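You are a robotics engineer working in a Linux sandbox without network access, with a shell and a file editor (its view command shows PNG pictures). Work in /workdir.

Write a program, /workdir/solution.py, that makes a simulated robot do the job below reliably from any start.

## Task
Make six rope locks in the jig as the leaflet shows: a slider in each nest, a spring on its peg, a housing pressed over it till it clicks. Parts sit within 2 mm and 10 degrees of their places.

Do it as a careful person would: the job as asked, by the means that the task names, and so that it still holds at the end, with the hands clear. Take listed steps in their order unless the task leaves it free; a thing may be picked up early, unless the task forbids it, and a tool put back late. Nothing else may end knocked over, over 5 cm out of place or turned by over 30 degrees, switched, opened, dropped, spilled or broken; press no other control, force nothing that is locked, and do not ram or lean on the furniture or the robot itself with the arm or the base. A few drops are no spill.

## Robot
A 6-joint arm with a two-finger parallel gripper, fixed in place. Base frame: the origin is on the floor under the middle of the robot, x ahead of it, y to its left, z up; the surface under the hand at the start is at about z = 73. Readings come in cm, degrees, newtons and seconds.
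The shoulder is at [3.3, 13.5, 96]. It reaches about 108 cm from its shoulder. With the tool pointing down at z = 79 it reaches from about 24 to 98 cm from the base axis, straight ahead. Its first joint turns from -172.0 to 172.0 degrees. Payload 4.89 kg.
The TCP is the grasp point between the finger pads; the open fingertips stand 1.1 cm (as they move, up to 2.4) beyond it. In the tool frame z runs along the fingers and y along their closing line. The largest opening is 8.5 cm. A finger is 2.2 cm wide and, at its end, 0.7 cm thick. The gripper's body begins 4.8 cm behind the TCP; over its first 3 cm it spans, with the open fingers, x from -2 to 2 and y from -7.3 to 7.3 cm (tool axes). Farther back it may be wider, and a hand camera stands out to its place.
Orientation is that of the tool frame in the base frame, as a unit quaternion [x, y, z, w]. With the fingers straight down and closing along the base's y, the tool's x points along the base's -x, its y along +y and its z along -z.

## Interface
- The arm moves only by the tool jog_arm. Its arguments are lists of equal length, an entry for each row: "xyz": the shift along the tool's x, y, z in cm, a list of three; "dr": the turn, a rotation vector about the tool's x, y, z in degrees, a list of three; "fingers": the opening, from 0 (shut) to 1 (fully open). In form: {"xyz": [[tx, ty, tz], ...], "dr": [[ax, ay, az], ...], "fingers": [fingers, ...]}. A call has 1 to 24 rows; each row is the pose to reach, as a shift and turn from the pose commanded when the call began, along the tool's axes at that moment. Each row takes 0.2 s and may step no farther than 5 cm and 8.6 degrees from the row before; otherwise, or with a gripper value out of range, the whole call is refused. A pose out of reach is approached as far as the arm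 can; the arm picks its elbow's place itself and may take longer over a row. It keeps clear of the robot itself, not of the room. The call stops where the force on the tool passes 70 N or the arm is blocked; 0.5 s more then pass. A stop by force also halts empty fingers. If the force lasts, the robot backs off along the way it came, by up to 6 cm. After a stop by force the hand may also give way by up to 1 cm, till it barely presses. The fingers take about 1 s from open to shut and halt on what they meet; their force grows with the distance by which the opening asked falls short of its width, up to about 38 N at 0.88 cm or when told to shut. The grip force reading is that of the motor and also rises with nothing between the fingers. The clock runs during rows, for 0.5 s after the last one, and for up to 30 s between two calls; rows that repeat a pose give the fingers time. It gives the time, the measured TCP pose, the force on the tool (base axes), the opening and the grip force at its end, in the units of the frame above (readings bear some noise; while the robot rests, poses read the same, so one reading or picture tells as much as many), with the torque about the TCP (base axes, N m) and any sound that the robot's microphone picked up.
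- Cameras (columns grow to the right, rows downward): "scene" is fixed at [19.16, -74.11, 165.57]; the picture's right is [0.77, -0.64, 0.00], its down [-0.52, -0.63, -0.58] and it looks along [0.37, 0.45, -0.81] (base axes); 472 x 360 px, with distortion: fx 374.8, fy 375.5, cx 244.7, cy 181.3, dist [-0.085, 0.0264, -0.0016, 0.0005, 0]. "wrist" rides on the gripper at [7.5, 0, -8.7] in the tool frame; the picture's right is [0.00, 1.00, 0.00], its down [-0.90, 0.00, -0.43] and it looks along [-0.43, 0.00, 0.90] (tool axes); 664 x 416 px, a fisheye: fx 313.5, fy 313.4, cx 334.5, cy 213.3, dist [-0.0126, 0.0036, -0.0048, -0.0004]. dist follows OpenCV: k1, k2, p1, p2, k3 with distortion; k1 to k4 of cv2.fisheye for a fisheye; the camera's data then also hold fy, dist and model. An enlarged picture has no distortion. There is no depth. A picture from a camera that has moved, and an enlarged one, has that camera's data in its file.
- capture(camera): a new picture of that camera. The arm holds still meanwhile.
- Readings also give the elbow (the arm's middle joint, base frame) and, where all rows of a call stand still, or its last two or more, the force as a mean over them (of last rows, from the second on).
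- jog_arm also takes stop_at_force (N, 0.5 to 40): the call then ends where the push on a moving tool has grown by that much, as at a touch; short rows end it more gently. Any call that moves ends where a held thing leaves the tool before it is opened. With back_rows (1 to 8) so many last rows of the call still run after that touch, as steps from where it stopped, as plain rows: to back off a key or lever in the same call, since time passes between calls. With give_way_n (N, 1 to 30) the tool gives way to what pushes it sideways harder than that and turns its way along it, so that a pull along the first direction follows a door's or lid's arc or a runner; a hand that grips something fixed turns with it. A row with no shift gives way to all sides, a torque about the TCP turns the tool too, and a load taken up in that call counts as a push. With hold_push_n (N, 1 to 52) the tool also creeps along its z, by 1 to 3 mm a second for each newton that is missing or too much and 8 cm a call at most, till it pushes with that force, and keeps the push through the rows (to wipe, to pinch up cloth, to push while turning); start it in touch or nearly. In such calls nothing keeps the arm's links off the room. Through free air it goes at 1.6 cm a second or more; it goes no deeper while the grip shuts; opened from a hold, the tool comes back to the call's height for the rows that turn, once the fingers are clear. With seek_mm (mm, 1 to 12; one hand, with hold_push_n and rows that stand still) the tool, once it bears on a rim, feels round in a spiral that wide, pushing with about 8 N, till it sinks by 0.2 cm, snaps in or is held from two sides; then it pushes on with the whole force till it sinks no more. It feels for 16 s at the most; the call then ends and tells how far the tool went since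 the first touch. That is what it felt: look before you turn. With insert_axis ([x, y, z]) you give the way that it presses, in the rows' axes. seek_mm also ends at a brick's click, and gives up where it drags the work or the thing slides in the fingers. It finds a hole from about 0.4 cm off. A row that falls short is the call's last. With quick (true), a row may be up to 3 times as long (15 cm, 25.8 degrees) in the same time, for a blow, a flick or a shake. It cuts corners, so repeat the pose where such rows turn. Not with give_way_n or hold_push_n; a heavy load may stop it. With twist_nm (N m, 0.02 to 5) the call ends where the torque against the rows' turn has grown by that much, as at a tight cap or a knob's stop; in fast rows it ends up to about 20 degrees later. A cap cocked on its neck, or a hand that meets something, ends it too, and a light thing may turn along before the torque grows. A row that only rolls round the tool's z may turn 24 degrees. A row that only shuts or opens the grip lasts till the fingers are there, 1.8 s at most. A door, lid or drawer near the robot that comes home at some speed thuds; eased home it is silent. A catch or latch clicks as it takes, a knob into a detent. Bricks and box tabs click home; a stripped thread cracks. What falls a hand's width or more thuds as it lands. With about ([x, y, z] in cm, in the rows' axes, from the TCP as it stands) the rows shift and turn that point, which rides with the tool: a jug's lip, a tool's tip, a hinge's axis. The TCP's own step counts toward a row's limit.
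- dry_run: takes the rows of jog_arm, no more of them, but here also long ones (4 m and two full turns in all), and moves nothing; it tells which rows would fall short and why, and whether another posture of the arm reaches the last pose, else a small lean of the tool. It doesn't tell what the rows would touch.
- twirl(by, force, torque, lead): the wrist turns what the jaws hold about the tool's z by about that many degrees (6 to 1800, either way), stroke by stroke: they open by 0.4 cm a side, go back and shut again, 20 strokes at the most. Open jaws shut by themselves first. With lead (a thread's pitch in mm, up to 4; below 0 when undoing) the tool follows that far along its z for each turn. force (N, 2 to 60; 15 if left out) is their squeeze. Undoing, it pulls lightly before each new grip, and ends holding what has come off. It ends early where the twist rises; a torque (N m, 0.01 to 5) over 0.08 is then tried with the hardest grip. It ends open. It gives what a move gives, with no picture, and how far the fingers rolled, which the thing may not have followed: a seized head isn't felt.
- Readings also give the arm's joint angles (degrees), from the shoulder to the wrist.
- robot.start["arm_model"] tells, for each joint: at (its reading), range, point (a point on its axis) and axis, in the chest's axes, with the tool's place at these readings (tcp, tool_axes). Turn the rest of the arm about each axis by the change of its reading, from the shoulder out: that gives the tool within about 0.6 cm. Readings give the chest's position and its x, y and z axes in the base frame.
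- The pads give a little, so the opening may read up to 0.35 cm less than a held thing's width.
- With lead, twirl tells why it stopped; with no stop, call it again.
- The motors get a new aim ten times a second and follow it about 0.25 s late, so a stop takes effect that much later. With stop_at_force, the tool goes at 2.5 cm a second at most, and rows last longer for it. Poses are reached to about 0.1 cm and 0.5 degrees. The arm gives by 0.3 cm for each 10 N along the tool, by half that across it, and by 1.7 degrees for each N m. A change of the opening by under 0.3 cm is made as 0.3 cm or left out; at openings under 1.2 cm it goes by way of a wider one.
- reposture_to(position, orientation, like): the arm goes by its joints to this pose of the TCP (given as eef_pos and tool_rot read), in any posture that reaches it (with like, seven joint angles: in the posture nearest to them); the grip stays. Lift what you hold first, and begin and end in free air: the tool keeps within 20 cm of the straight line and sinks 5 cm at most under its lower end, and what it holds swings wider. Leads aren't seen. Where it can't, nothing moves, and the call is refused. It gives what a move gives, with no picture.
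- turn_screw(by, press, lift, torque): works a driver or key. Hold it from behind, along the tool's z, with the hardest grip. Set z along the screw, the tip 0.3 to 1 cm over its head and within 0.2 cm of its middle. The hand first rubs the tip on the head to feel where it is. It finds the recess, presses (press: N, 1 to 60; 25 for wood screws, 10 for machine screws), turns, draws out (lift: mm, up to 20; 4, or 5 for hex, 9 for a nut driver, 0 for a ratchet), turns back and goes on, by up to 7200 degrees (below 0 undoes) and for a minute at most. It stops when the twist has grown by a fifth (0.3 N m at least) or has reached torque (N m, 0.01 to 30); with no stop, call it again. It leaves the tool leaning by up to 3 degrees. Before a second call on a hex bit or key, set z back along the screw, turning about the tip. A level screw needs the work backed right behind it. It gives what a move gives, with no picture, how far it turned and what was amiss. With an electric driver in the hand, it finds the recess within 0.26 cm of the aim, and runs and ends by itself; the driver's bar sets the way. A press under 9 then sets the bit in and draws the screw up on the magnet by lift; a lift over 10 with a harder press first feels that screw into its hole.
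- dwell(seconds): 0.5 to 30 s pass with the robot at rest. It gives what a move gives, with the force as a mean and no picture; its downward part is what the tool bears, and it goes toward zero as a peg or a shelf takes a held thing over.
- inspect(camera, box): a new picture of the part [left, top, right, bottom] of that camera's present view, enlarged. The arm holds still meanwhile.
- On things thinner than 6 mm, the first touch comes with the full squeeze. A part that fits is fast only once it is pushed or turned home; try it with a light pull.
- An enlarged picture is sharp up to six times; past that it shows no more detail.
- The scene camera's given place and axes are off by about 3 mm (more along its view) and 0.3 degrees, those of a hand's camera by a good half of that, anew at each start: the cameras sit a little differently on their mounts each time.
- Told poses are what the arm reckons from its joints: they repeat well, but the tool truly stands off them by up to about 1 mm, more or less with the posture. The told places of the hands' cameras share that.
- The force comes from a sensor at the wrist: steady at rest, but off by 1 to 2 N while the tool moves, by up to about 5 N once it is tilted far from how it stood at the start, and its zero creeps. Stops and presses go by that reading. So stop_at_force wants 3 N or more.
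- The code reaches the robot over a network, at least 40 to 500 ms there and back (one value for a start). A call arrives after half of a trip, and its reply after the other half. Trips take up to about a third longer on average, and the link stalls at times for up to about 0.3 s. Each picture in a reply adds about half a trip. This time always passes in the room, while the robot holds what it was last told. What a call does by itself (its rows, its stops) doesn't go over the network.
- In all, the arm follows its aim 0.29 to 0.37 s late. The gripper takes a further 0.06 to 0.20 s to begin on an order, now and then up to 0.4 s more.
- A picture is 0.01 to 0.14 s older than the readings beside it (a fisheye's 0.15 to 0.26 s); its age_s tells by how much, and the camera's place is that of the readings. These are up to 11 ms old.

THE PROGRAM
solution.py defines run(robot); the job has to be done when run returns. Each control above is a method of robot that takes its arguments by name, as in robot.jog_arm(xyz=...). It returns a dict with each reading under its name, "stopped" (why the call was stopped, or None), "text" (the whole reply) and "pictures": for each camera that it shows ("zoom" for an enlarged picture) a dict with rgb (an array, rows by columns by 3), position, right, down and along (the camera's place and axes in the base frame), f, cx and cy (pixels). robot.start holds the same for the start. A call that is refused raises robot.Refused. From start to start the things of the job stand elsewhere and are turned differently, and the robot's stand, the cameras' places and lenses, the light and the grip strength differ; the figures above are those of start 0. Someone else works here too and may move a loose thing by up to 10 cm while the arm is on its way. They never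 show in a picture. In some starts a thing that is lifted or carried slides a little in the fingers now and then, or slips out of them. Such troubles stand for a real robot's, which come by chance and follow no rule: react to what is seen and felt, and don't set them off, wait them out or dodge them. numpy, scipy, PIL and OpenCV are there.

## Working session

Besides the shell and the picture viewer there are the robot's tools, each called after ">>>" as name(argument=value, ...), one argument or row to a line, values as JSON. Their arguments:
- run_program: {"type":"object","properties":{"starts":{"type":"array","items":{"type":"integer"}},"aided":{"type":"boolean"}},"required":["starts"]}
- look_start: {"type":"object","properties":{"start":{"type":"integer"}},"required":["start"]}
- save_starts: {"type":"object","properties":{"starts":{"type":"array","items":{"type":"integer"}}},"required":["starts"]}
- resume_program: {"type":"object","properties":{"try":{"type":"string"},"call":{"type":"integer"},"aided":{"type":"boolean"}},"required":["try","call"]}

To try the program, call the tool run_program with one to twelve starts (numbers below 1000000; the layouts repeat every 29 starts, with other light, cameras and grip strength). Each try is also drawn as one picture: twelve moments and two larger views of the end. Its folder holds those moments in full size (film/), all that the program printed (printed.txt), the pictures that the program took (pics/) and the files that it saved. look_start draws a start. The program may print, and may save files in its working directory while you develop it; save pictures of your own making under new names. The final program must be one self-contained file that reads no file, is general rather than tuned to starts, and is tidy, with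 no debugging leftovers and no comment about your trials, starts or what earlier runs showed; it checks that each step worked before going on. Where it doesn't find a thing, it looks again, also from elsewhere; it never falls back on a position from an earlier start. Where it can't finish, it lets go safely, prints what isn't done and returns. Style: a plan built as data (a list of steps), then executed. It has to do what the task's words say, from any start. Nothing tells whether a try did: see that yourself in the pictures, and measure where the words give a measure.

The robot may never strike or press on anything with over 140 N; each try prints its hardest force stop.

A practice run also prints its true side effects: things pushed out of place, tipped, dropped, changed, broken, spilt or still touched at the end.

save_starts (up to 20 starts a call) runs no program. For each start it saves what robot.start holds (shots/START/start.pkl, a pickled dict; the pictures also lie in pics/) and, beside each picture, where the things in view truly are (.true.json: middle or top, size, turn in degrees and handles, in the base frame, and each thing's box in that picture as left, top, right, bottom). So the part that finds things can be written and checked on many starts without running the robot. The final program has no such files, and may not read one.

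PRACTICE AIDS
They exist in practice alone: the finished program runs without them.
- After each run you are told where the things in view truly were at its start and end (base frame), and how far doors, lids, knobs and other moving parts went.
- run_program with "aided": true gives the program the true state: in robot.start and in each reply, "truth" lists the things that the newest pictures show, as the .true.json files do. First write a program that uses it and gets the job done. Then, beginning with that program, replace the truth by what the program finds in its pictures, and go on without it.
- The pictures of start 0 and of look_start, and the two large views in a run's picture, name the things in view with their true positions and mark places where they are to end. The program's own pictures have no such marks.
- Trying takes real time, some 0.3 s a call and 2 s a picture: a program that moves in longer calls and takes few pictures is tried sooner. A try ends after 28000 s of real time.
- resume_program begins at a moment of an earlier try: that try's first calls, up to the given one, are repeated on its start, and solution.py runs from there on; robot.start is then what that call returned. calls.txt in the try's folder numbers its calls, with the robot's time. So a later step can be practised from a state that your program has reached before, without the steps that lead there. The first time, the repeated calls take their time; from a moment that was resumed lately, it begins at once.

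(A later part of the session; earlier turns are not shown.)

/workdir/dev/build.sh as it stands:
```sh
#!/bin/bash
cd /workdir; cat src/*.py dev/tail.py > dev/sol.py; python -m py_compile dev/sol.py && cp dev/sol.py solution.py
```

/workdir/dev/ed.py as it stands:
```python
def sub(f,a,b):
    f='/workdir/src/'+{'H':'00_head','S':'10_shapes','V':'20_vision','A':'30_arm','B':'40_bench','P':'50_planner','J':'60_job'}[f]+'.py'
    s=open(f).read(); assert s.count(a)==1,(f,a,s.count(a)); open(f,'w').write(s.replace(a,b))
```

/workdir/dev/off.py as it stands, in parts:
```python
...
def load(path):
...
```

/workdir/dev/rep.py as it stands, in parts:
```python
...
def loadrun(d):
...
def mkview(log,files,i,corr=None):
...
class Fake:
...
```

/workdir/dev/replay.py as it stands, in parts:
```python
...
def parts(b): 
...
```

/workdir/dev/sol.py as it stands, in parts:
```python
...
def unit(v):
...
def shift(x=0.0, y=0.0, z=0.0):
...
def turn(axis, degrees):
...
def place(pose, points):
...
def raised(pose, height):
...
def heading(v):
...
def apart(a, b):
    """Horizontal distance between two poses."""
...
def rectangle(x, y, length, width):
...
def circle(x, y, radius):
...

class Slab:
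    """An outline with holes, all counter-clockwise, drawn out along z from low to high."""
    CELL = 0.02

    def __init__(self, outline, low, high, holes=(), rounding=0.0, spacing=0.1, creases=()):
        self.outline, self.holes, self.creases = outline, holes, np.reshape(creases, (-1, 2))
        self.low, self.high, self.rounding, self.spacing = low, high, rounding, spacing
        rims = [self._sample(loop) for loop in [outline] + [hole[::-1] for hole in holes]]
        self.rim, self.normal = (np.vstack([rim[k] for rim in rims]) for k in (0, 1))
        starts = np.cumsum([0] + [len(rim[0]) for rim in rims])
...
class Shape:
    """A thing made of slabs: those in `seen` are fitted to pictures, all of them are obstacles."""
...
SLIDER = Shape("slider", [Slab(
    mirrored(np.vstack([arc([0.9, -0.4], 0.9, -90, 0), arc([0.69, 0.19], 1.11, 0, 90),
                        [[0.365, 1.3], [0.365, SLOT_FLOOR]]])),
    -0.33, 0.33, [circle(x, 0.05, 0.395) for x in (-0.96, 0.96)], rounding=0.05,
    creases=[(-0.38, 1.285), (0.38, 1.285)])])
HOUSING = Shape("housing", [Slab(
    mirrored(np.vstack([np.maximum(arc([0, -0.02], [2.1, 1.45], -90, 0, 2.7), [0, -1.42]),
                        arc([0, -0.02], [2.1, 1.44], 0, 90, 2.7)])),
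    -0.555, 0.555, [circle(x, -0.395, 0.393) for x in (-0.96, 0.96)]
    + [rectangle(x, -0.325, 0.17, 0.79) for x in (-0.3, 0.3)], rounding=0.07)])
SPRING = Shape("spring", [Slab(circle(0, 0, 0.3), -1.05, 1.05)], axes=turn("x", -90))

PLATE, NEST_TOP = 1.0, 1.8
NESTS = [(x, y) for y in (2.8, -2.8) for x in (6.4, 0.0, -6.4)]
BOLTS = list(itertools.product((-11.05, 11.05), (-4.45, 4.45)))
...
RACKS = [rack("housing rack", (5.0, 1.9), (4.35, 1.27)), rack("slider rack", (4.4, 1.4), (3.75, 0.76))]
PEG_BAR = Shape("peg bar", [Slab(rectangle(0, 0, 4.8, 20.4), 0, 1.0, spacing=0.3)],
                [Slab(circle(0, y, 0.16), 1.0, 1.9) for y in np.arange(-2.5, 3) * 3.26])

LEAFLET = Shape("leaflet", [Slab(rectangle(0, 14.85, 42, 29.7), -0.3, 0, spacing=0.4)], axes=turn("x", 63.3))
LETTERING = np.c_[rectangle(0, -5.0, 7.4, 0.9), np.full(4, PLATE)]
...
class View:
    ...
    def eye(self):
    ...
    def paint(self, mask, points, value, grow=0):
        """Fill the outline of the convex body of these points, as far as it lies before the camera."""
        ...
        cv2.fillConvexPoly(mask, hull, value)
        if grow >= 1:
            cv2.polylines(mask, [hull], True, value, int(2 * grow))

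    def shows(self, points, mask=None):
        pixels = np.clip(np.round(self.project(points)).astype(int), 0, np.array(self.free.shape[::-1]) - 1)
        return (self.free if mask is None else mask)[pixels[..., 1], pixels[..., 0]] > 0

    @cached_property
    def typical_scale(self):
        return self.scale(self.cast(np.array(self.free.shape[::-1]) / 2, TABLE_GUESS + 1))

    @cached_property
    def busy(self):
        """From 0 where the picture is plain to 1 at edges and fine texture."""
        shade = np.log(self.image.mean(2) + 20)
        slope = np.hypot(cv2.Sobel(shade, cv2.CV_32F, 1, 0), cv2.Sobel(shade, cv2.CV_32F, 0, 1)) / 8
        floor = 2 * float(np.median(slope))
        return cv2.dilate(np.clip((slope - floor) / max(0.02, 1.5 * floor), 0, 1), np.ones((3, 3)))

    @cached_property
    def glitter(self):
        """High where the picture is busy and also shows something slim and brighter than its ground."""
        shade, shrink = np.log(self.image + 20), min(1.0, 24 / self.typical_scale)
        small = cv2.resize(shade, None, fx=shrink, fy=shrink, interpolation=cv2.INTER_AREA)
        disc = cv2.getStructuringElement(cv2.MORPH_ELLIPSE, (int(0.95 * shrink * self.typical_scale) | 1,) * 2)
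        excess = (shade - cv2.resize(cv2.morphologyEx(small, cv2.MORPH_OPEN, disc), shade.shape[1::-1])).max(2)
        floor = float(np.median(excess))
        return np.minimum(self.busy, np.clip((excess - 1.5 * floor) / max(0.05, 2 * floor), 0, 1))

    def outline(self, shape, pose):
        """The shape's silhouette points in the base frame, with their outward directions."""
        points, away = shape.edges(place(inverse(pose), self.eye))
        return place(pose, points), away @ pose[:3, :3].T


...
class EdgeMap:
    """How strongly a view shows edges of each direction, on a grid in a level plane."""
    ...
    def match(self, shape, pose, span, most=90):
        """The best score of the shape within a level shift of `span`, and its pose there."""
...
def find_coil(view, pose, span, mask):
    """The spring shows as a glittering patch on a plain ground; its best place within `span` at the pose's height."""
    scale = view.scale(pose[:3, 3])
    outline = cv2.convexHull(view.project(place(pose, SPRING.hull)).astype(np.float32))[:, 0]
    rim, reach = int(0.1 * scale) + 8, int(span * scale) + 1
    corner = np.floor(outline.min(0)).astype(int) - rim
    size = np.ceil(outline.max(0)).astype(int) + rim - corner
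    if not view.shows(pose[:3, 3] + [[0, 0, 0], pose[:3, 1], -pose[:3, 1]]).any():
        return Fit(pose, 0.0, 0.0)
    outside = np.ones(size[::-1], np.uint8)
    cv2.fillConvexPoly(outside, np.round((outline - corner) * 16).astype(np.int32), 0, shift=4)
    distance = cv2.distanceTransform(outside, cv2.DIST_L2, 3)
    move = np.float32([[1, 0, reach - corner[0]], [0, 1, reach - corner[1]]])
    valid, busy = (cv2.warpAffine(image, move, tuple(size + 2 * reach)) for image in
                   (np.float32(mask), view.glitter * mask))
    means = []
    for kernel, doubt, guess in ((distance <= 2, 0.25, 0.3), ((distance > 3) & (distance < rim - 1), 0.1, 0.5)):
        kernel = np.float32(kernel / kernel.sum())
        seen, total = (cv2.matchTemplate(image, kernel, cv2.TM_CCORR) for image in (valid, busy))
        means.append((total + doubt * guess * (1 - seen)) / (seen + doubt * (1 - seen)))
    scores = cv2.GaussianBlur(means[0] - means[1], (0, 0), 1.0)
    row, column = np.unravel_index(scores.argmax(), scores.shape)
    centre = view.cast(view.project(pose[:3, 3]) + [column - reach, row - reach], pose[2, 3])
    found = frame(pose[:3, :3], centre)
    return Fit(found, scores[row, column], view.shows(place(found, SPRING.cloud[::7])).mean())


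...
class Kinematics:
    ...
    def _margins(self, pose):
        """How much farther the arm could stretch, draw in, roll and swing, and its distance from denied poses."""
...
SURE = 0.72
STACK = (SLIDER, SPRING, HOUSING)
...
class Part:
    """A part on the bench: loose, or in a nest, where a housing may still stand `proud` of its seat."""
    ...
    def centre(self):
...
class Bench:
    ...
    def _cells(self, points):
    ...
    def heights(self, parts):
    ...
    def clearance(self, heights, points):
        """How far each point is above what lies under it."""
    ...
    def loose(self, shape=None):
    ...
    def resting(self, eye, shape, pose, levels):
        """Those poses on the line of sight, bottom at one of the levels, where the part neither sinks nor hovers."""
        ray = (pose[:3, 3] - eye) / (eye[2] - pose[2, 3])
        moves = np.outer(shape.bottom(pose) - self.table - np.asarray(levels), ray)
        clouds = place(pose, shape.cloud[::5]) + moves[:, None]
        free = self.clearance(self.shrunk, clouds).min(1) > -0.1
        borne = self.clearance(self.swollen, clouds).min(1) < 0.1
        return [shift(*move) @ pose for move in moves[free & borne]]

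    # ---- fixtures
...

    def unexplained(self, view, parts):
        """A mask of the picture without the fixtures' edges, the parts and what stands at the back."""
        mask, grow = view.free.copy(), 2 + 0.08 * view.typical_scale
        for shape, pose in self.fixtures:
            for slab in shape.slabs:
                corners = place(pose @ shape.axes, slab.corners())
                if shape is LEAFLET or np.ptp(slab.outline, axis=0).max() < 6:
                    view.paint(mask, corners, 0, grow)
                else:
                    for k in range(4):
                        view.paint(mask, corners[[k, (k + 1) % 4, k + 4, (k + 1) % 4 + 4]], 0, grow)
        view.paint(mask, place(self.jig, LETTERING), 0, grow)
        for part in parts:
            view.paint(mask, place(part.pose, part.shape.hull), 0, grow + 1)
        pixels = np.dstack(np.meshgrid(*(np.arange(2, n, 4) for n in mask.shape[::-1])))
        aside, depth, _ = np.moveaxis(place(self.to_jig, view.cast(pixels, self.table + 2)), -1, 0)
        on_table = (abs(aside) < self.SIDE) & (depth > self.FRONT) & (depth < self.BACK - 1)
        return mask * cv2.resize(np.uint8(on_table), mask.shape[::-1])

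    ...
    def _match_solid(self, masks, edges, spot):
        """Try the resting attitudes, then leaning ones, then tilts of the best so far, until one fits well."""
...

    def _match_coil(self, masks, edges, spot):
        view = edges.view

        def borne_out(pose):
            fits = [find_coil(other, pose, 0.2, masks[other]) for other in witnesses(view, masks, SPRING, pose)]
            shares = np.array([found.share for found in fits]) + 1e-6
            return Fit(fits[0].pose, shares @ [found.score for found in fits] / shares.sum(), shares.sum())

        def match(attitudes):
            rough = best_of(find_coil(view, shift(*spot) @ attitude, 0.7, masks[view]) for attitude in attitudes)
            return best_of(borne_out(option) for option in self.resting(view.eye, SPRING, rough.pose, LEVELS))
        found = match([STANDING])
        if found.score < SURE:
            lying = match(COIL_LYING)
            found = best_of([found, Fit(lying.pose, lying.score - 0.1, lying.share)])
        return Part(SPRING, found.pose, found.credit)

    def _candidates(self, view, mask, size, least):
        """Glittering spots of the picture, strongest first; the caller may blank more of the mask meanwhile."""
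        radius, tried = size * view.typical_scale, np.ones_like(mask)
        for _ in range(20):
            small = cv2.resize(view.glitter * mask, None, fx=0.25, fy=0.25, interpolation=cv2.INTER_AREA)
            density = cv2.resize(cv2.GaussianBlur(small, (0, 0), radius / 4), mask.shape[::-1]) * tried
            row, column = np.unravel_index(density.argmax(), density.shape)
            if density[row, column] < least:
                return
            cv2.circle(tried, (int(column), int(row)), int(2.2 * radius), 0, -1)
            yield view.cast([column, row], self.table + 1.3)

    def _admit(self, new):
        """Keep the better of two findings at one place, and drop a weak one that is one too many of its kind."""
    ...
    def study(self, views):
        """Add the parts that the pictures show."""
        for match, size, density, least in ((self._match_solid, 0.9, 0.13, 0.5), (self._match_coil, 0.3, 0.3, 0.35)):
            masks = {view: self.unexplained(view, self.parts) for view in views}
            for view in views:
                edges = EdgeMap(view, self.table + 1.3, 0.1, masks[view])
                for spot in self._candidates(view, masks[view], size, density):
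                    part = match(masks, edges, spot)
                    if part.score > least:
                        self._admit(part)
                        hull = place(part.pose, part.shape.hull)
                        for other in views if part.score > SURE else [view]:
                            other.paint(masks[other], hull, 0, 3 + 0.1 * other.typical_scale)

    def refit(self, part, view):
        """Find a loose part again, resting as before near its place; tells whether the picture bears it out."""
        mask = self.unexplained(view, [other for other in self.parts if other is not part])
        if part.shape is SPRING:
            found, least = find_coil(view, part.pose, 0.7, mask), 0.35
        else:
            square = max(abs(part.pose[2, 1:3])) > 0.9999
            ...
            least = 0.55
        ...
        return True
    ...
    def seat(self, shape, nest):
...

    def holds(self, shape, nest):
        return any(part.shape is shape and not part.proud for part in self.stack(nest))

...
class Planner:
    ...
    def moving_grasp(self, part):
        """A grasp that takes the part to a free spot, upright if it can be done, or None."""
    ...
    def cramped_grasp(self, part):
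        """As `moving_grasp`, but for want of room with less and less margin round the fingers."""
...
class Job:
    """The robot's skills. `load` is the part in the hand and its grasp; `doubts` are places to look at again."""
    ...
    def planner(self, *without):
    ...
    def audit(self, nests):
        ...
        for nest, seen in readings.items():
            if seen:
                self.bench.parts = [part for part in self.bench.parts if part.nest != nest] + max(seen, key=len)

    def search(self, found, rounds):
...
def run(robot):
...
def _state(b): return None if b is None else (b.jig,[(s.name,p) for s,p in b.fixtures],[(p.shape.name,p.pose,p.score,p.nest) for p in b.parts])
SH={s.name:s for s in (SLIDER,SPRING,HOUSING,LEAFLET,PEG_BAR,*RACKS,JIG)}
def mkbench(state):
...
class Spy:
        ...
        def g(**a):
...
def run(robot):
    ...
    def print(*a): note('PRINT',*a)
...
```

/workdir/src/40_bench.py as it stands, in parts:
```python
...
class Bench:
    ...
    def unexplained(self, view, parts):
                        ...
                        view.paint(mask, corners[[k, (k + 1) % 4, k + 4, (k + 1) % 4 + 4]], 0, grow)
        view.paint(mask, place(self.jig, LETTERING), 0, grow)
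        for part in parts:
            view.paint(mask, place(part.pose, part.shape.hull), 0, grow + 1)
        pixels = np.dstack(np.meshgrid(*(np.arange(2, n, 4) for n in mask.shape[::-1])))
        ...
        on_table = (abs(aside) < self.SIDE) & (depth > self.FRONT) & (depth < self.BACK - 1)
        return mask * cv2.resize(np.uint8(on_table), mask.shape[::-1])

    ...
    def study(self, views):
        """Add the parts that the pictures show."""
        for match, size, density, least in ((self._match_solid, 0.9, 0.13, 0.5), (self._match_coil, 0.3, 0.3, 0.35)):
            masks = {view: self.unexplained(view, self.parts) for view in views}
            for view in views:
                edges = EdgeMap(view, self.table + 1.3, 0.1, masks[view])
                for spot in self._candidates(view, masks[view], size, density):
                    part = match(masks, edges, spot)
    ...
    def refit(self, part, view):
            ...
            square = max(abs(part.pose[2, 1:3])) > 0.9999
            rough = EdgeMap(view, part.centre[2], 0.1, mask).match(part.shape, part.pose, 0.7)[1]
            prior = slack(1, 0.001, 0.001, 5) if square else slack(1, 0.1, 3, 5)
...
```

```bash
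cd /workdir/dev; cat > coil.py <<'E'
from rep import *
import sol,os
def truth(log):
    T={}
    for c,ts in log['truth']:
        for x in ts:
            if x['name']=='rope lock spring' or x['name'].startswith('rope lock spring'): T[tuple(np.round(x['centre'],0))]=np.array(x['centre'])
    return list(T.values())
def test(run):
    log,files=loadrun('/workdir/runs/'+run); st=[v for v in log['views']][-1]; corr=st['corr']; T=truth(log)
    fn=f'/workdir/dev/solid_{run}.pkl'
    idx=[i for i,v in enumerate(log['views']) if v['tag']=='tour']; V={i:mkview(log,files,i,corr) for i in idx[1:]}
    b=mkbench(st['state']); 
    if not os.path.exists(fn):
        b.parts=[]; b.study(list(V.values())); pickle.dump(sol._state(b),open(fn,'wb'))
    b=mkbench(pickle.load(open(fn,'rb'))); b.parts=[p for p in b.parts if p.shape is not SPRING]
    allf=[]; om=b._match_coil
    def mc(*a): p=om(*a); allf.append(p); return p
    b._match_coil=mc; b._match_solid=lambda *a:Part(SLIDER,np.eye(4),0.)
    t0=time.time(); b.study([V[i] for i in idx[1:16]]); dt=time.time()-t0
    err=lambda p:min(np.linalg.norm(p.centre-t) for t in T)
    s=f'{run[4:]:8s} T{len(T)} {dt:.0f}s n{len(allf)} '+' '.join(f"{p.score:.2f}{'' if p.standing else 'L'}{'^' if p.centre[2]>74.5 else ''}({err(p):.1f})" for p in b.loose(SPRING))
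    false=sorted([(round(float(p.score),2),place(b.to_jig,p.centre).round(1).tolist()) for p in allf if err(p)>2.5],reverse=True)[:2]
    s+=f'\n     false {false}\n     close'
    for i,e in enumerate(log['views']):
        if e['tag']=='_close':
            p=min(b.loose(SPRING),key=lambda p:np.linalg.norm(p.centre-e['point'])); v=mkview(log,files,i)
            N=[]; sol.note=lambda *a:N.append(a); ok=b.refit(p,v); t=min(T,key=lambda t:np.linalg.norm(t-p.centre))
            s+=f" {N[-1][2]:.2f}{'' if ok else '!'}({np.linalg.norm((p.centre-t)[:2]):.2f})"
    return s
RUNS=['030_start20','030_start24']+[f'032_start{s}' for s in (5,12,14,17,21)]
if __name__=='__main__':
    import multiprocessing as mp
    cv2.setNumThreads(1)
    with mp.Pool(2) as P:
        for s in P.imap(test,sys.argv[1:] or RUNS): print(s)
E
bash build.sh; OMP_NUM_THREADS=1 python coil.py
```

```text
start20  T6 6s n44 0.64^(0.2) 0.87(0.2) 0.86(0.2) 0.47L(1.1) 0.84(0.1) 0.86(0.1)
     false [(0.41, [-21.0, 10.5, 2.9]), (0.29, [54.8, 18.8, 1.0])]
     close
start24  T6 8s n93 0.63^(0.1) 0.82(0.1) 0.83(0.2) 0.84(0.1) 0.80^(0.3)
     false [(0.32, [-12.2, -4.5, 1.3]), (0.29, [-12.2, -4.5, 1.3])]
     close
start5   T6 5s n32 0.78(0.0) 0.59^(0.2) 0.83(0.1) 0.82(0.1) 0.64(0.1) 0.76(0.1)
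     false [(0.26, [-28.6, -6.1, 2.2]), (0.22, [-23.0, -0.5, 2.2])]
     close 0.89(0.08) 0.67(0.07) 0.83(0.06) 0.82(0.07) 0.80(0.09) 0.87(0.08)
start12  T6 6s n31 0.60^(0.1) 0.85(0.1) 0.79(0.2) 0.61(0.1) 0.83(0.1) 0.75(0.1)
     false [(0.3, [59.6, 23.3, 0.3]), (0.3, [59.6, 23.3, 0.3])]
     close 0.55(0.06) 0.63(0.18) 0.89(0.01) 0.89(0.01) 0.80(0.11)
start14  T6 4s n22 0.79(0.2) 0.79^(0.3) 0.82(0.1) 0.59L(0.1) 0.81(0.1) 0.82(0.1)
     false [(0.26, [-12.4, -3.9, 2.0]), (0.21, [-8.8, -3.4, 2.8])]
     close 0.89(0.03) 0.89(0.14) 0.84(0.05) 0.69(0.05) 0.85(0.02) 0.86(0.07)
start17  T6 4s n17 0.42^(0.1) 0.70^(0.3) 0.85(0.1) 0.73(0.2) 0.85(0.1) 0.84(0.1)
     false [(0.19, [1.4, -4.6, 1.3]), (0.19, [1.3, -4.6, 1.3])]
     close 0.60(0.06) 0.73(0.26) 0.90(0.10) 0.86(0.16) 0.88(0.09) 0.88(0.05)
start21  T6 5s n53 0.82(0.1) 0.80(0.1) 0.35L(23.1) 0.84(0.1) 0.80(0.0) 0.83(0.0)
     false [(0.35, [-21.2, 2.0, 1.5]), (0.35, [-21.8, -4.2, 2.2])]
     close 0.84(0.04) 0.86(0.03) 0.86(0.00) 0.85(0.04) 0.89(0.03)
```

```bash
cd /workdir/dev; python - <<'E'
from ed import sub
sub('V','''    @cached_property
    def busy(self):
        """From 0 where the picture is plain to 1 at edges and fine texture."""
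        shade = np.log(self.image.mean(2) + 20)
        slope = np.hypot(cv2.Sobel(shade, cv2.CV_32F, 1, 0), cv2.Sobel(shade, cv2.CV_32F, 0, 1)) / 8
''','''    def _slopes(self):
        shade = np.log(self.image.mean(2) + 20)
        return [cv2.Sobel(shade, cv2.CV_32F, *way, scale=1 / 8) for way in ((1, 0), (0, 1))]

    @cached_property
    def busy(self):
        """From 0 where the picture is plain to 1 at edges and fine texture."""
        slope = np.hypot(*self._slopes())
''')
sub('V','''    def outline(self, shape, pose):
''','''    @cached_property
    def tangle(self):
        """High where fine lines run in all directions, as on a spring; low along straight edges."""
        gx, gy = self._slopes()
        xx, yy, xy = (cv2.GaussianBlur(product, (0, 0), max(1.5, PAR[0] * self.typical_scale))
                      for product in (gx * gx, gy * gy, gx * gy))
        spread = np.hypot((xx - yy) / 2, xy)
        weak, strong = (np.sqrt(np.maximum((xx + yy) / 2 + sign * spread, 0)) for sign in (-1, 1))
        floor = float(np.median(weak))
        return np.minimum(self.busy, np.clip((weak - PAR[1] * strong - PAR[2] * floor) / max(PAR[3], 2 * floor), 0, 1))

    def outline(self, shape, pose):
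''')
sub('V',"(np.float32(mask), view.glitter * mask))","(np.float32(mask), view.tangle * mask))")
sub('V','"""The spring shows as a glittering patch on a plain ground; its','"""The spring shows as a patch of tangled lines; its')
sub('S','''PEG_BAR = Shape("peg bar", [Slab(rectangle(0, 0, 4.8, 20.4), 0, 1.0, spacing=0.3)],
                [Slab(circle(0, y, 0.16), 1.0, 1.9) for y in np.arange(-2.5, 3) * 3.26])''','''PEG_BAR = Shape("peg bar", [Slab(rectangle(0, 0, 4.8, 20.4), 0, 1.2, spacing=0.3)],
                [Slab(circle(0, y, 0.16), 1.2, 1.9) for y in np.arange(-2.5, 3) * 3.26])''')
sub('B','''    def unexplained(self, view, parts):
        """A mask of the picture without the fixtures' edges, the parts and what stands at the back."""
        mask, grow = view.free.copy(), 2 + 0.08 * view.typical_scale
        for shape, pose in self.fixtures:
            for slab in shape.slabs:
                corners = place(pose @ shape.axes, slab.corners())
                if shape is LEAFLET or np.ptp(slab.outline, axis=0).max() < 6:
                    view.paint(mask, corners, 0, grow)
                else:
''','''    def unexplained(self, view, parts, with_edges=False):
        """A mask of the picture without the fixtures, the parts and what stands at the back.

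        `with_edges` leaves in the fixtures' straight edges.
        """
        mask, grow = view.free.copy(), 2 + 0.08 * view.typical_scale
        for shape, pose in self.fixtures:
            for slab in shape.slabs:
                corners = place(pose @ shape.axes, slab.corners())
                if with_edges and shape is not LEAFLET and (slab in shape.seen or shape is PEG_BAR):
                    if PAR[4] and len(slab.outline)==4:
                        for k in range(4):
                            view.paint(mask, corners[[k, k + 4]], 0, PAR[4] * view.typical_scale)
                    continue
                if shape is LEAFLET or np.ptp(slab.outline, axis=0).max() < 6:
                    view.paint(mask, corners, 0, grow)
                else:
''')
sub('B','''    def _candidates(self, view, mask, size, least):
        """Glittering spots of the picture, strongest first; the caller may blank more of the mask meanwhile."""''','''    def _candidates(self, view, clue, mask, size, least):
        """Spots where the clue is dense, strongest first; the caller may blank more of the mask meanwhile."""''')
sub('B',"cv2.resize(view.glitter * mask,","cv2.resize(clue * mask,")
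sub('B','''        for match, size, density, least in ((self._match_solid, 0.9, 0.13, 0.5), (self._match_coil, 0.3, 0.3, 0.35)):
            masks = {view: self.unexplained(view, self.parts) for view in views}
            for view in views:
                edges = EdgeMap(view, self.table + 1.3, 0.1, masks[view])
                for spot in self._candidates(view, masks[view], size, density):
                    part = match(masks, edges, spot)
                    if part.score > least:
                        self._admit(part)
                        hull = place(part.pose, part.shape.hull)
                        for other in views if part.score > SURE else [view]:
                            other.paint(masks[other], hull, 0, 3 + 0.1 * other.typical_scale)
''','''        masks = {view: self.unexplained(view, self.parts) for view in views}
        for view, mask in masks.items():
            edges = EdgeMap(view, self.table + 1.3, 0.1, mask)
            for spot in self._candidates(view, view.glitter, mask, 0.9, 0.13):
                self._consider(self._match_solid(masks, edges, spot), 0.5, view, masks)
        masks = {view: self.unexplained(view, self.parts, with_edges=True) for view in views}
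        for view, mask in masks.items():
            for spot in self._candidates(view, view.tangle, mask, 0.3, 0.3):
                self._consider(self._match_coil(masks, view, spot), 0.35, view, masks)

    def _consider(self, part, least, view, masks):
        """Admit a finding that is good enough and blank it in its view; a sure one is blanked in all views."""
        if part.score > least:
            self._admit(part)
            for other in masks if part.score > SURE else [view]:
                other.paint(masks[other], place(part.pose, part.shape.hull), 0, 3 + 0.1 * other.typical_scale)
''')
sub('B','''    def _match_coil(self, masks, edges, spot):
        view = edges.view

''','''    def _match_coil(self, masks, view, spot):
''')
sub('B',"mask = self.unexplained(view, [other for other in self.parts if other is not part])","mask = self.unexplained(view, [other for other in self.parts if other is not part], part.shape is SPRING)")
sub('B','''        return [shift(*move) @ pose for move in moves[free & borne]]
''','''        if shape is SPRING:
            in_nests = place(self.to_jig, clouds)[:, None] - np.c_[NESTS, np.full(len(NESTS), PLATE)][:, None]
            free |= ((abs(in_nests[..., :2]) < NEST_ROOM).all(-1) & (in_nests[..., 2] > -0.1)).all(-1).any(-1)
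        return [shift(*move) @ pose for move in moves[free & borne]]
''')
sub('S',"PLATE, NEST_TOP = 1.0, 1.8\n","PLATE, NEST_TOP, NEST_ROOM = 1.0, 1.8, (2.1, 0.6)\n")
E
cat >> tail.py <<'E'
import os; PAR=eval(os.environ.get('PAR','[0.08,0.1,1.5,0.012,0]'))
E
bash build.sh; OMP_NUM_THREADS=1 python coil.py
```

```text
start20  T6 19s n272 0.71^(0.2) 0.48(0.8) 0.69(0.1) 0.74(0.1) 0.70(0.1) 0.69(0.1)
     false [(0.38, [17.0, 3.5, 2.2]), (0.35, [54.7, 18.8, 1.0])]
     close
start24  T6 20s n291 0.62^(0.1) 0.84^(0.1) 0.83(0.1) 0.79(0.2) 0.79(0.1) 0.67^(0.2)
     false [(0.42, [17.2, -3.9, 2.3]), (0.41, [-21.6, 4.5, 2.2])]
     close
start5   T6 19s n273 0.76^(0.3) 0.73(0.5) 0.79(0.2) 0.83(0.1) 0.55(0.1) 0.76(0.1)
     false [(0.38, [17.4, 5.1, 2.3]), (0.38, [17.4, -0.5, 2.3])]
     close 0.85(0.09) 0.78(0.10) 0.90(0.06) 0.90(0.08) 0.86(0.10) 0.86(0.10)
start12  T6 13s n174 0.59(0.2) 0.61^(0.1) 0.49(0.1) 0.51(0.1) 0.62(0.1) 0.56(0.1)
     false [(0.36, [-21.6, 4.7, 2.2]), (0.35, [-21.7, 4.9, 2.2])]
     close 0.81(0.01) 0.70(0.11) 0.80(0.02) 0.84(0.03) 0.91(0.14)
start14  T6 18s n245 0.58(0.2) 0.67L(0.3) 0.77(0.1) 0.58^(0.2) 0.75(0.1) 0.71(0.1)
     false [(0.38, [18.3, 4.0, 2.3]), (0.36, [17.0, -1.5, 2.3])]
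     close 0.87(0.03) 0.86(0.02) 0.92(0.05) 0.68(0.06) 0.87(0.02) 0.84(0.05)
start17  T6 17s n236 0.47^(0.2) 0.65^(0.2) 0.68(0.1) 0.68(0.1) 0.65(0.1) 0.65(0.2)
     false [(0.37, [-32.7, 2.8, 2.3]), (0.37, [-32.8, 2.5, 2.9])]
     close 0.77(0.08) 0.86(0.10) 0.91(0.10) 0.92(0.11) 0.90(0.07) 0.89(0.05)
start21  T6 20s n278 0.65^(0.3) 0.79(0.1) 0.75(0.2) 0.75(0.0) 0.79(0.1) 0.78(0.0)
     false [(0.44, [17.5, 5.1, 2.3]), (0.41, [-32.4, 2.4, 2.2])]
     close 0.84(0.04) 0.87(0.04) 0.89(0.02) 0.89(0.05) 0.84(0.05)
```

```bash
cd /workdir/dev; python - <<'E'
from ed import sub
sub('B','''                    if PAR[4] and len(slab.outline)==4:
                        for k in range(4):
                            view.paint(mask, corners[[k, k + 4]], 0, PAR[4] * view.typical_scale)
''','''                    if PAR[4] and len(slab.outline)==4:
                        inner = place(pose, slab.corners() - 0.35 * np.sign(slab.corners() - slab.corners().mean(0)) * [1, 1, 0] * (slab.low > 0))
                        for k in range(4):
                            view.paint(mask, np.vstack([corners[[k, k + 4]], inner[[k, k + 4]]]), 0, 1 + PAR[4] * view.typical_scale)
''')
E
bash build.sh; for P in "[0.08,0.1,1.5,0.012,0.08]" "[0.08,0.08,1.0,0.006,0.08]"; do echo $P; PAR=$P OMP_NUM_THREADS=1 python coil.py | grep -v "close$" | cut -c1-100; done
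```

```text
[0.08,0.1,1.5,0.012,0.08]
start20  T6 7s n70 0.76^(0.1) 0.48(0.8) 0.69(0.1) 0.74(0.1) 0.70(0.1) 0.69(0.1)
     false [(0.38, [27.0, -4.5, 1.0]), (0.35, [54.7, 18.8, 1.0])]
start24  T6 11s n141 0.63^(0.1) 0.85^(0.1) 0.83(0.1) 0.79(0.2) 0.79(0.1) 0.67^(0.2)
     false [(0.4, [17.2, -4.0, 2.3]), (0.38, [35.5, 4.1, 2.3])]
start5   T6 8s n75 0.78^(0.5) 0.73(0.5) 0.79(0.2) 0.83(0.1) 0.55(0.1) 0.76(0.1)
     false [(0.36, [35.1, 8.0, 2.3]), (0.36, [34.9, -1.5, 2.3])]
     close 0.85(0.09) 0.79(0.10) 0.90(0.06) 0.90(0.08) 0.86(0.10) 0.86(0.10)
start12  T6 7s n52 0.59(0.2) 0.66^(0.1) 0.49(0.1) 0.51(0.1) 0.62(0.1) 0.56(0.1)
     false [(0.3, [35.0, -7.9, 2.3]), (0.3, [34.6, -8.3, 2.3])]
     close 0.80(0.01) 0.70(0.10) 0.80(0.02) 0.84(0.03) 0.91(0.14)
start14  T6 7s n68 0.58(0.2) 0.67L(0.3) 0.77(0.1) 0.58^(0.2) 0.75(0.1) 0.71(0.1)
     false [(0.32, [35.1, -1.5, 2.3]), (0.32, [34.8, 1.3, 2.3])]
     close 0.87(0.03) 0.86(0.02) 0.92(0.05) 0.68(0.06) 0.87(0.02) 0.84(0.05)
start17  T6 7s n59 0.47^(0.2) 0.66^(0.2) 0.68(0.1) 0.68(0.1) 0.65(0.1) 0.65(0.2)
     false [(0.34, [34.5, -6.0, 2.2]), (0.34, [34.5, -6.0, 2.2])]
     close 0.77(0.08) 0.88(0.10) 0.91(0.10) 0.92(0.11) 0.90(0.07) 0.89(0.05)
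start21  T6 8s n88 0.68^(0.3) 0.79(0.1) 0.75(0.2) 0.75(0.0) 0.79(0.1) 0.78(0.0)
     false [(0.35, [35.1, 8.1, 2.3]), (0.35, [34.7, -5.2, 2.3])]
     close 0.84(0.04) 0.87(0.04) 0.89(0.02) 0.89(0.05) 0.84(0.05)
[0.08,0.08,1.0,0.006,0.08]
start20  T6 14s n188 0.75^(0.1) 0.75(0.1) 0.77(0.1) 0.76(0.1) 0.78(0.1) 0.51(12.6)
     false [(0.51, [26.9, -4.7, 1.0]), (0.48, [27.1, -4.5, 1.0])]
start24  T6 18s n249 0.56^(0.0) 0.86^(0.1) 0.83(0.1) 0.81(0.2) 0.80(0.2) 0.70^(0.3)
     false [(0.46, [17.2, -4.0, 2.3]), (0.45, [23.3, -17.3, 2.3])]
start5   T6 17s n219 0.71^(0.2) 0.72(0.6) 0.80(0.2) 0.86(0.1) 0.49(0.1) 0.76(0.2)
     false [(0.4, [-17.7, -5.2, 2.2]), (0.39, [-8.0, 2.7, 2.0])]
     close 0.81(0.08) 0.81(0.06) 0.88(0.06) 0.87(0.08) 0.82(0.10) 0.83(0.10)
start12  T6 11s n126 0.62(0.1) 0.70^(0.1) 0.55(0.1) 0.59(0.2) 0.72(0.1) 0.60(0.1)
     false [(0.31, [34.6, -8.4, 2.3]), (0.31, [34.4, -8.2, 2.3])]
     close 0.84(0.02) 0.72(0.09) 0.78(0.02) 0.85(0.02) 0.91(0.14)
start14  T6 14s n176 0.62(0.3) 0.55L(0.2) 0.80(0.1) 0.59^(0.2) 0.76(0.1) 0.73(0.1)
     false [(0.35, [-18.6, -5.9, 2.2]), (0.34, [34.8, -5.0, 2.3])]
     close 0.85(0.02) 0.83(0.03) 0.91(0.05) 0.63(0.06) 0.84(0.03) 0.85(0.05)
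start17  T6 12s n154 0.45^(0.2) 0.68^(0.2) 0.73(0.1) 0.74(0.1) 0.76(0.1) 0.68(0.2)
     false [(0.34, [34.5, -6.0, 2.2]), (0.34, [34.3, -6.0, 2.2])]
     close 0.74(0.09) 0.85(0.10) 0.89(0.08) 0.91(0.11) 0.85(0.07) 0.87(0.05)
start21  T6 15s n197 0.59^(0.3) 0.78(0.2) 0.77(0.2) 0.78(0.0) 0.77(0.1) 0.79(0.0)
     false [(0.38, [17.5, 5.1, 2.3]), (0.38, [-1.7, 2.6, 2.0])]
     close 0.81(0.04) 0.86(0.04) 0.88(0.02) 0.87(0.04) 0.82(0.06)
```

```bash
cd /workdir/dev; python - <<'E'
from ed import sub
import re
s=open('../src/40_bench.py').read()
a=s.index("    def unexplained("); b=s.index("        view.paint(mask, place(self.jig, LETTERING)")
s=s[:a]+'''    def unexplained(self, view, parts):
        """A mask of the picture that marks the fixtures' straight edges and blanks all else that is known."""
        mask, grow = np.full_like(view.free, OPEN), 2 + 0.08 * view.typical_scale
        slabs = [(shape, slab, place(pose @ shape.axes, slab.corners()))
                 for shape, pose in self.fixtures for slab in shape.slabs]
        for _, slab, corners in slabs:
            small = np.ptp(slab.outline, axis=0).max() < 6
            for patch in [corners] if small else corners[BOX_SIDES]:
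                view.paint(mask, patch, EDGED, grow)
        for shape, slab, corners in slabs:
            if shape is LEAFLET or slab not in shape.seen:
                view.paint(mask, corners, BLANK, grow)
            else:
                for post in corner_posts(corners, 0.35 if slab.low else 0.0):
                    view.paint(mask, post, BLANK, grow - 1)
'''+s[b:]
s=s.replace("place(self.jig, LETTERING), 0, grow)","place(self.jig, LETTERING), BLANK, grow)").replace("part.shape.hull), 0, grow + 1)","part.shape.hull), BLANK, grow + 1)").replace("part.shape.hull), 0, 3 + 0.1","part.shape.hull), BLANK, 3 + 0.1")
open('../src/40_bench.py','w').write(s)
sub('B',"        return mask * cv2.resize(np.uint8(on_table), mask.shape[::-1])","        return mask * view.free * cv2.resize(np.uint8(on_table), mask.shape[::-1])")
sub('B',"        masks = {view: self.unexplained(view, self.parts) for view in views}\n","        masks = {view: np.uint8(self.unexplained(view, self.parts) == OPEN) for view in views}\n")
sub('B',"self.unexplained(view, self.parts, with_edges=True)","self.unexplained(view, self.parts)")
sub('B',"self._candidates(view, view.tangle, mask, 0.3, 0.3)","self._candidates(view, view.wire(mask), mask, 0.3, 0.3)")
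sub('B',"cv2.resize(clue * mask,","cv2.resize(clue * (mask != BLANK),")
sub('B',"is not part], part.shape is SPRING)","is not part])")
sub('B',"EdgeMap(view, part.centre[2], 0.1, mask)","EdgeMap(view, part.centre[2], 0.1, mask == OPEN)")
sub('V',"(np.float32(mask), view.tangle * mask))","(np.float32(mask != BLANK), view.wire(mask)))")
sub('V','"""The spring shows as a patch of tangled lines; its best place within `span` at the pose\'s height."""','"""The spring shows as a patch of wire on a plain ground; its best place within `span` at the pose\'s height."""')
sub('V','''    def outline(self, shape, pose):
''','''    def wire(self, mask):
        """How much each pixel of the mask looks like part of a spring."""
        return np.maximum(self.tangle * (mask != BLANK), self.glitter * (mask == OPEN))

    def outline(self, shape, pose):
''')
sub('V','''pictures

def camera_pose''','''pictures

BLANK, OPEN, EDGED = range(3)


def camera_pose''')
sub('S','''class Slab:
''','''BOX_SIDES = np.array([[k, (k + 1) % 4, k + 4, (k + 1) % 4 + 4] for k in range(4)])


def corner_posts(corners, wall):
    """For a box with walls that thick, the outer and the inner edge of each of its four corners."""
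    outer = corners.reshape(2, 4, 3)
    inner = outer + wall * sum(unit(np.roll(outer, step, 1) - outer) for step in (1, -1))
    return np.concatenate([outer, inner]).swapaxes(0, 1)


class Slab:
''')
E
bash build.sh; for P in "[0.08,0.1,1.5,0.012]" "[0.08,0.1,2.0,0.016]"; do echo $P; PAR=$P OMP_NUM_THREADS=1 python coil.py | grep -v "close$" | cut -c1-100; done
```

```text
[0.08,0.1,1.5,0.012]
start20  T6 8s n75 0.77^(0.1) 0.46(0.8) 0.86(0.1) 0.83(0.1) 0.84(0.1) 0.82(0.1)
     false [(0.38, [26.9, -4.6, 1.0]), (0.28, [54.6, 18.8, 1.0])]
start24  T6 16s n197 0.63^(0.1) 0.84^(0.1) 0.84(0.1) 0.84(0.2) 0.78^(0.3) 0.85(0.1)
     false [(0.44, [11.7, -16.3, 2.3]), (0.37, [19.1, -9.4, 2.3])]
start5   T6 10s n96 0.78^(0.5) 0.74(0.5) 0.83(0.2) 0.87(0.1) 0.59(0.1) 0.76(0.1)
     false [(0.29, [-0.8, -4.5, 1.3]), (0.29, [-0.8, -4.5, 1.3])]
     close 0.85(0.09) 0.81(0.10) 0.90(0.06) 0.90(0.08) 0.82(0.11) 0.86(0.10)
start12  T6 6s n45 0.72^(0.1) 0.78(0.2) 0.84(0.1) 0.76(0.0) 0.83(0.1) 0.74(0.1)
     false [(0.31, [56.4, 24.8, 1.1]), (0.3, [57.9, 21.9, 1.1])]
     close 0.83(0.03) 0.72(0.11) 0.88(0.02) 0.90(0.03) 0.92(0.14)
start14  T6 7s n61 0.78(0.2) 0.65L(0.3) 0.74^(0.2) 0.84(0.1) 0.82(0.1) 0.82(0.1)
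     false [(0.26, [-29.9, -0.2, 2.2]), (0.25, [-0.8, -4.5, 1.3])]
     close 0.88(0.03) 0.88(0.03) 0.91(0.05) 0.67(0.06) 0.86(0.02) 0.88(0.06)
start17  T6 8s n56 0.42^(0.1) 0.69^(0.2) 0.84(0.1) 0.76(0.1) 0.84(0.1) 0.82(0.1)
     false [(0.25, [-8.1, 2.7, 2.1]), (0.24, [1.2, -4.6, 1.3])]
     close 0.74(0.06) 0.87(0.11) 0.91(0.10) 0.92(0.11) 0.89(0.07) 0.90(0.06)
start21  T6 12s n122 0.81(0.1) 0.68^(0.3) 0.79(0.2) 0.84(0.1) 0.80(0.1) 0.83(0.0)
     false [(0.37, [-21.0, 1.5, 2.2]), (0.32, [-20.8, 1.5, 2.2])]
     close 0.83(0.04) 0.87(0.04) 0.89(0.04) 0.88(0.04) 0.84(0.05)
[0.08,0.1,2.0,0.016]
start20  T6 7s n58 0.76^(0.1) 0.48(0.8) 0.87(0.1) 0.85(0.1) 0.85(0.1) 0.83(0.1)
     false [(0.28, [54.7, 18.8, 1.0]), (0.28, [54.7, 18.8, 1.0])]
start24  T6 14s n162 0.66^(0.1) 0.83^(0.1) 0.85(0.1) 0.85(0.2) 0.80^(0.3) 0.86(0.1)
     false [(0.4, [11.8, -16.3, 2.3]), (0.36, [19.1, -9.4, 2.3])]
start5   T6 7s n57 0.81^(0.5) 0.74(0.5) 0.84(0.2) 0.87(0.1) 0.63(0.1) 0.77(0.1)
     false [(0.3, [-0.9, -4.5, 1.3]), (0.29, [-0.9, -4.5, 1.3])]
     close 0.88(0.09) 0.80(0.10) 0.91(0.06) 0.91(0.08) 0.83(0.11) 0.88(0.10)
start12  T6 5s n32 0.71^(0.1) 0.81(0.1) 0.85(0.1) 0.78(0.1) 0.83(0.1) 0.75(0.1)
     false [(0.3, [59.4, 23.1, 0.3]), (0.3, [59.4, 23.1, 0.3])]
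     close 0.82(0.03) 0.71(0.16) 0.90(0.02) 0.91(0.02) 0.91(0.14)
start14  T6 6s n44 0.79(0.2) 0.69L(0.3) 0.77^(0.1) 0.84(0.1) 0.83(0.1) 0.84(0.1)
     false [(0.26, [-0.8, -4.5, 1.3]), (0.25, [-0.1, -4.5, 1.3])]
     close 0.90(0.02) 0.89(0.03) 0.91(0.05) 0.71(0.06) 0.88(0.02) 0.88(0.05)
start17  T6 5s n32 0.42^(0.1) 0.70^(0.2) 0.86(0.1) 0.75(0.1) 0.85(0.1) 0.84(0.1)
     false [(0.24, [1.2, -4.6, 1.3]), (0.23, [1.2, -4.6, 1.3])]
     close 0.74(0.06) 0.89(0.11) 0.92(0.10) 0.92(0.11) 0.90(0.07) 0.91(0.06)
start21  T6 9s n97 0.82(0.1) 0.69^(0.3) 0.80(0.2) 0.85(0.1) 0.81(0.1) 0.85(0.0)
     false [(0.38, [-21.0, 1.5, 2.2]), (0.34, [-20.9, 1.3, 2.2])]
     close 0.85(0.04) 0.88(0.04) 0.90(0.02) 0.89(0.04) 0.86(0.05)
```

```bash
cd /workdir/dev; sed -i '/^import os; PAR=/d' tail.py; python - <<'E'
from ed import sub
sub('V',"PAR[0]","0.08")
sub('V',"np.clip((weak - PAR[1] * strong - PAR[2] * floor) / max(PAR[3], 2 * floor), 0, 1))","np.clip((weak - 0.1 * strong - floor) / max(0.016, floor), 0, 1))")
sub('V',"        floor = float(np.median(weak))","        floor = 2 * float(np.median(weak))")
sub('J','''            if seen:
                self.bench.parts = [part for part in self.bench.parts if part.nest != nest] + max(seen, key=len)
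''','''            if seen:
                self.bench.restack(nest, max(seen, key=len))
''')
sub('B','''    def holds(self, shape, nest):
''','''    def restack(self, nest, stack):
        """Take these parts for what is in the nest, also in place of loose ones that were seen there."""
        self.parts = [part for part in self.parts if part.nest != nest and not any(
            part.shape is other.shape and apart(part.pose, other.pose) < 0.6 for other in stack)] + stack

    def holds(self, shape, nest):
''')
E
bash build.sh; cat > mc.py <<'E'
"""Monte Carlo: dropped parts round full nests; is there a grasp?"""
from rep import *
import sol,multiprocessing as mp,collections
RUNS=['030_start20','030_start24']+[f'032_start{s}' for s in (5,12,14,17,21)]
ST={r:pickle.load(open(f'/workdir/dev/solid_{r}.pkl','rb')) for r in RUNS}
def setup(kind,seed):
    rng=np.random.default_rng(seed); run=RUNS[seed%len(RUNS)]
    job=Job(Fake(int(run.split('start')[1]))); b=job.bench=mkbench(ST[run]); shape=SH[kind]; n=rng.integers(0,6)
    b.parts=[Part(s,b.seat(s,k),nest=k) for s in STACK[:STACK.index(shape)+1] for k in range(6 if s is not shape else n)]
    H=b.heights(b.parts)
    while True:
        uv=rng.uniform([-14,-8],[14,8]) if rng.random()<.4 else rng.uniform([-5,-18],[42,16])*[-1 if shape is HOUSING else 1,1]
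        pose=b.jig@shift(*uv,shape.half[2])@turn('z',rng.uniform(0,360))
        c=b.clearance(H,place(pose,shape.cloud*[1,1,0]))-shape.half[2]
        if np.ptp(c)<.05 and c.min()>-1.3: pose=raised(pose,-c.min()); break
    p=Part(shape,pose,.8); b.parts.append(p); return job,p
def one(a):
    job,p=setup(*a); t=time.time(); pl=job.planner(p); g=pl.moving_grasp(p); k='ok'
    if g is None: g=pl.cramped_grasp(p); k='cramped'
    if g is None:
        k='NONE'
        if hasattr(pl,'shove') and pl.shove(p): k='shove'
    elif g.attitude[2,1]<.9: k+='-ends' if p.shape is SPRING and g.width>1.5 else '-flat'
    return a,k,time.time()-t,place(job.bench.to_jig,p.centre),heading((job.bench.to_jig@p.pose)[:3,1])
if __name__=='__main__':
    cv2.setNumThreads(1)
    with mp.Pool(2) as P:
        for kind,n in zip(sys.argv[1::2],sys.argv[2::2]):
            R=P.map(one,[(kind,s) for s in range(int(n))],1); print(kind,dict(collections.Counter(r[1] for r in R)),f'max {max(r[2] for r in R):.0f}s')
            print('  ',[(r[0][1],*r[3][:2].round(1).tolist(),round(r[4])%180) for r in R if r[1]=='NONE'])
            pickle.dump(R,open(f'mc_{kind}.pkl','wb'))
E
time OMP_NUM_THREADS=1 python mc.py spring 200 slider 80 housing 80; python - <<'E'
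from rep import *
st=pickle.load(open('solid_030_start24.pkl','rb')); print([(n,p[:2,3],round(heading(p[:3,0]))) for n,p in st[1]])
E
```

```text
spring {'ok': 75, 'ok-ends': 21, 'ok-flat': 73, 'NONE': 23, 'cramped-flat': 6, 'cramped-ends': 2} max 5s
   [(9, 2.9, 4.4, 168), (31, 4.8, -0.4, 154), (32, 12.7, -7.0, 157), (42, 30.8, 8.7, 136), (43, -13.4, 5.4, 121), (45, 30.9, 9.6, 94), (46, 3.6, 4.4, 94), (56, 13.5, 3.6, 106), (77, 6.5, -6.6, 25), (80, 3.9, 4.4, 178), (85, 5.9, 4.6, 154), (101, 8.0, 1.5, 16), (117, 2.9, -2.2, 95), (127, 40.1, 9.7, 6), (144, -5.6, -6.5, 16), (163, 1.9, 4.8, 0), (168, 8.9, 4.9, 127), (171, 13.5, -2.9, 52), (172, -2.2, 1.0, 148), (174, 40.5, 12.5, 35), (177, 2.6, 0.6, 25), (195, -9.3, 2.4, 119), (198, -0.9, 1.4, 13)]
slider {'ok-flat': 64, 'ok': 15, 'NONE': 1} max 1s
   [(10, 33.9, 13.7, 142)]
housing {'ok-flat': 32, 'ok': 47, 'NONE': 1} max 2s
   [(38, 9.4, -0.1, 68)]
[('jig', array([ 67.98, -33.98]), -90), ('leaflet', array([ 85.33, -33.1 ]), -86), ('housing rack', array([ 67.91, -11.56]), -90), ('slider rack', array([ 57.06, -54.34]), -109), ('peg bar', array([ 70.56, -69.59]), -94)]
real	1m52.773s
user	3m37.845s
sys	0m3.919s
```

```bash
cd /workdir/dev; cat > mcshow.py <<'E'
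from mc import *
ims=[]
for kind in sys.argv[1:]:
  for r in pickle.load(open(f'mc_{kind}.pkl','rb')):
    if r[1]!='NONE': continue
    job,p=setup(*r[0]); b=job.bench; H=b.heights([q for q in b.parts if q is not p]); M=b.heights(b.parts)>H
    im=cv2.cvtColor(np.uint8(np.clip(H/4.5,0,1)*220+30),cv2.COLOR_GRAY2BGR); im[M]=(0,0,255)
    y,x,_=b._cells(p.centre); im=cv2.resize(im[y-50:y+50,x-50:x+50][::-1],None,fx=2,fy=2,interpolation=cv2.INTER_NEAREST)
    sp=job.arm.kinematics._margins(shift(*p.centre)@turn('y',180)@shift(z=-7))[0]
    cv2.putText(im,f'{r[0][1]} r{sp:.0f}',(3,14),0,.5,(0,255,255),1); im[0]=im[:,0]=255; ims.append(im)
while len(ims)%6: ims.append(ims[0]*0)
cv2.imwrite('o.png',np.vstack([np.hstack(ims[k:k+6]) for k in range(0,len(ims),6)]))
E
python mcshow.py spring housing
```

```text
(no output)
```

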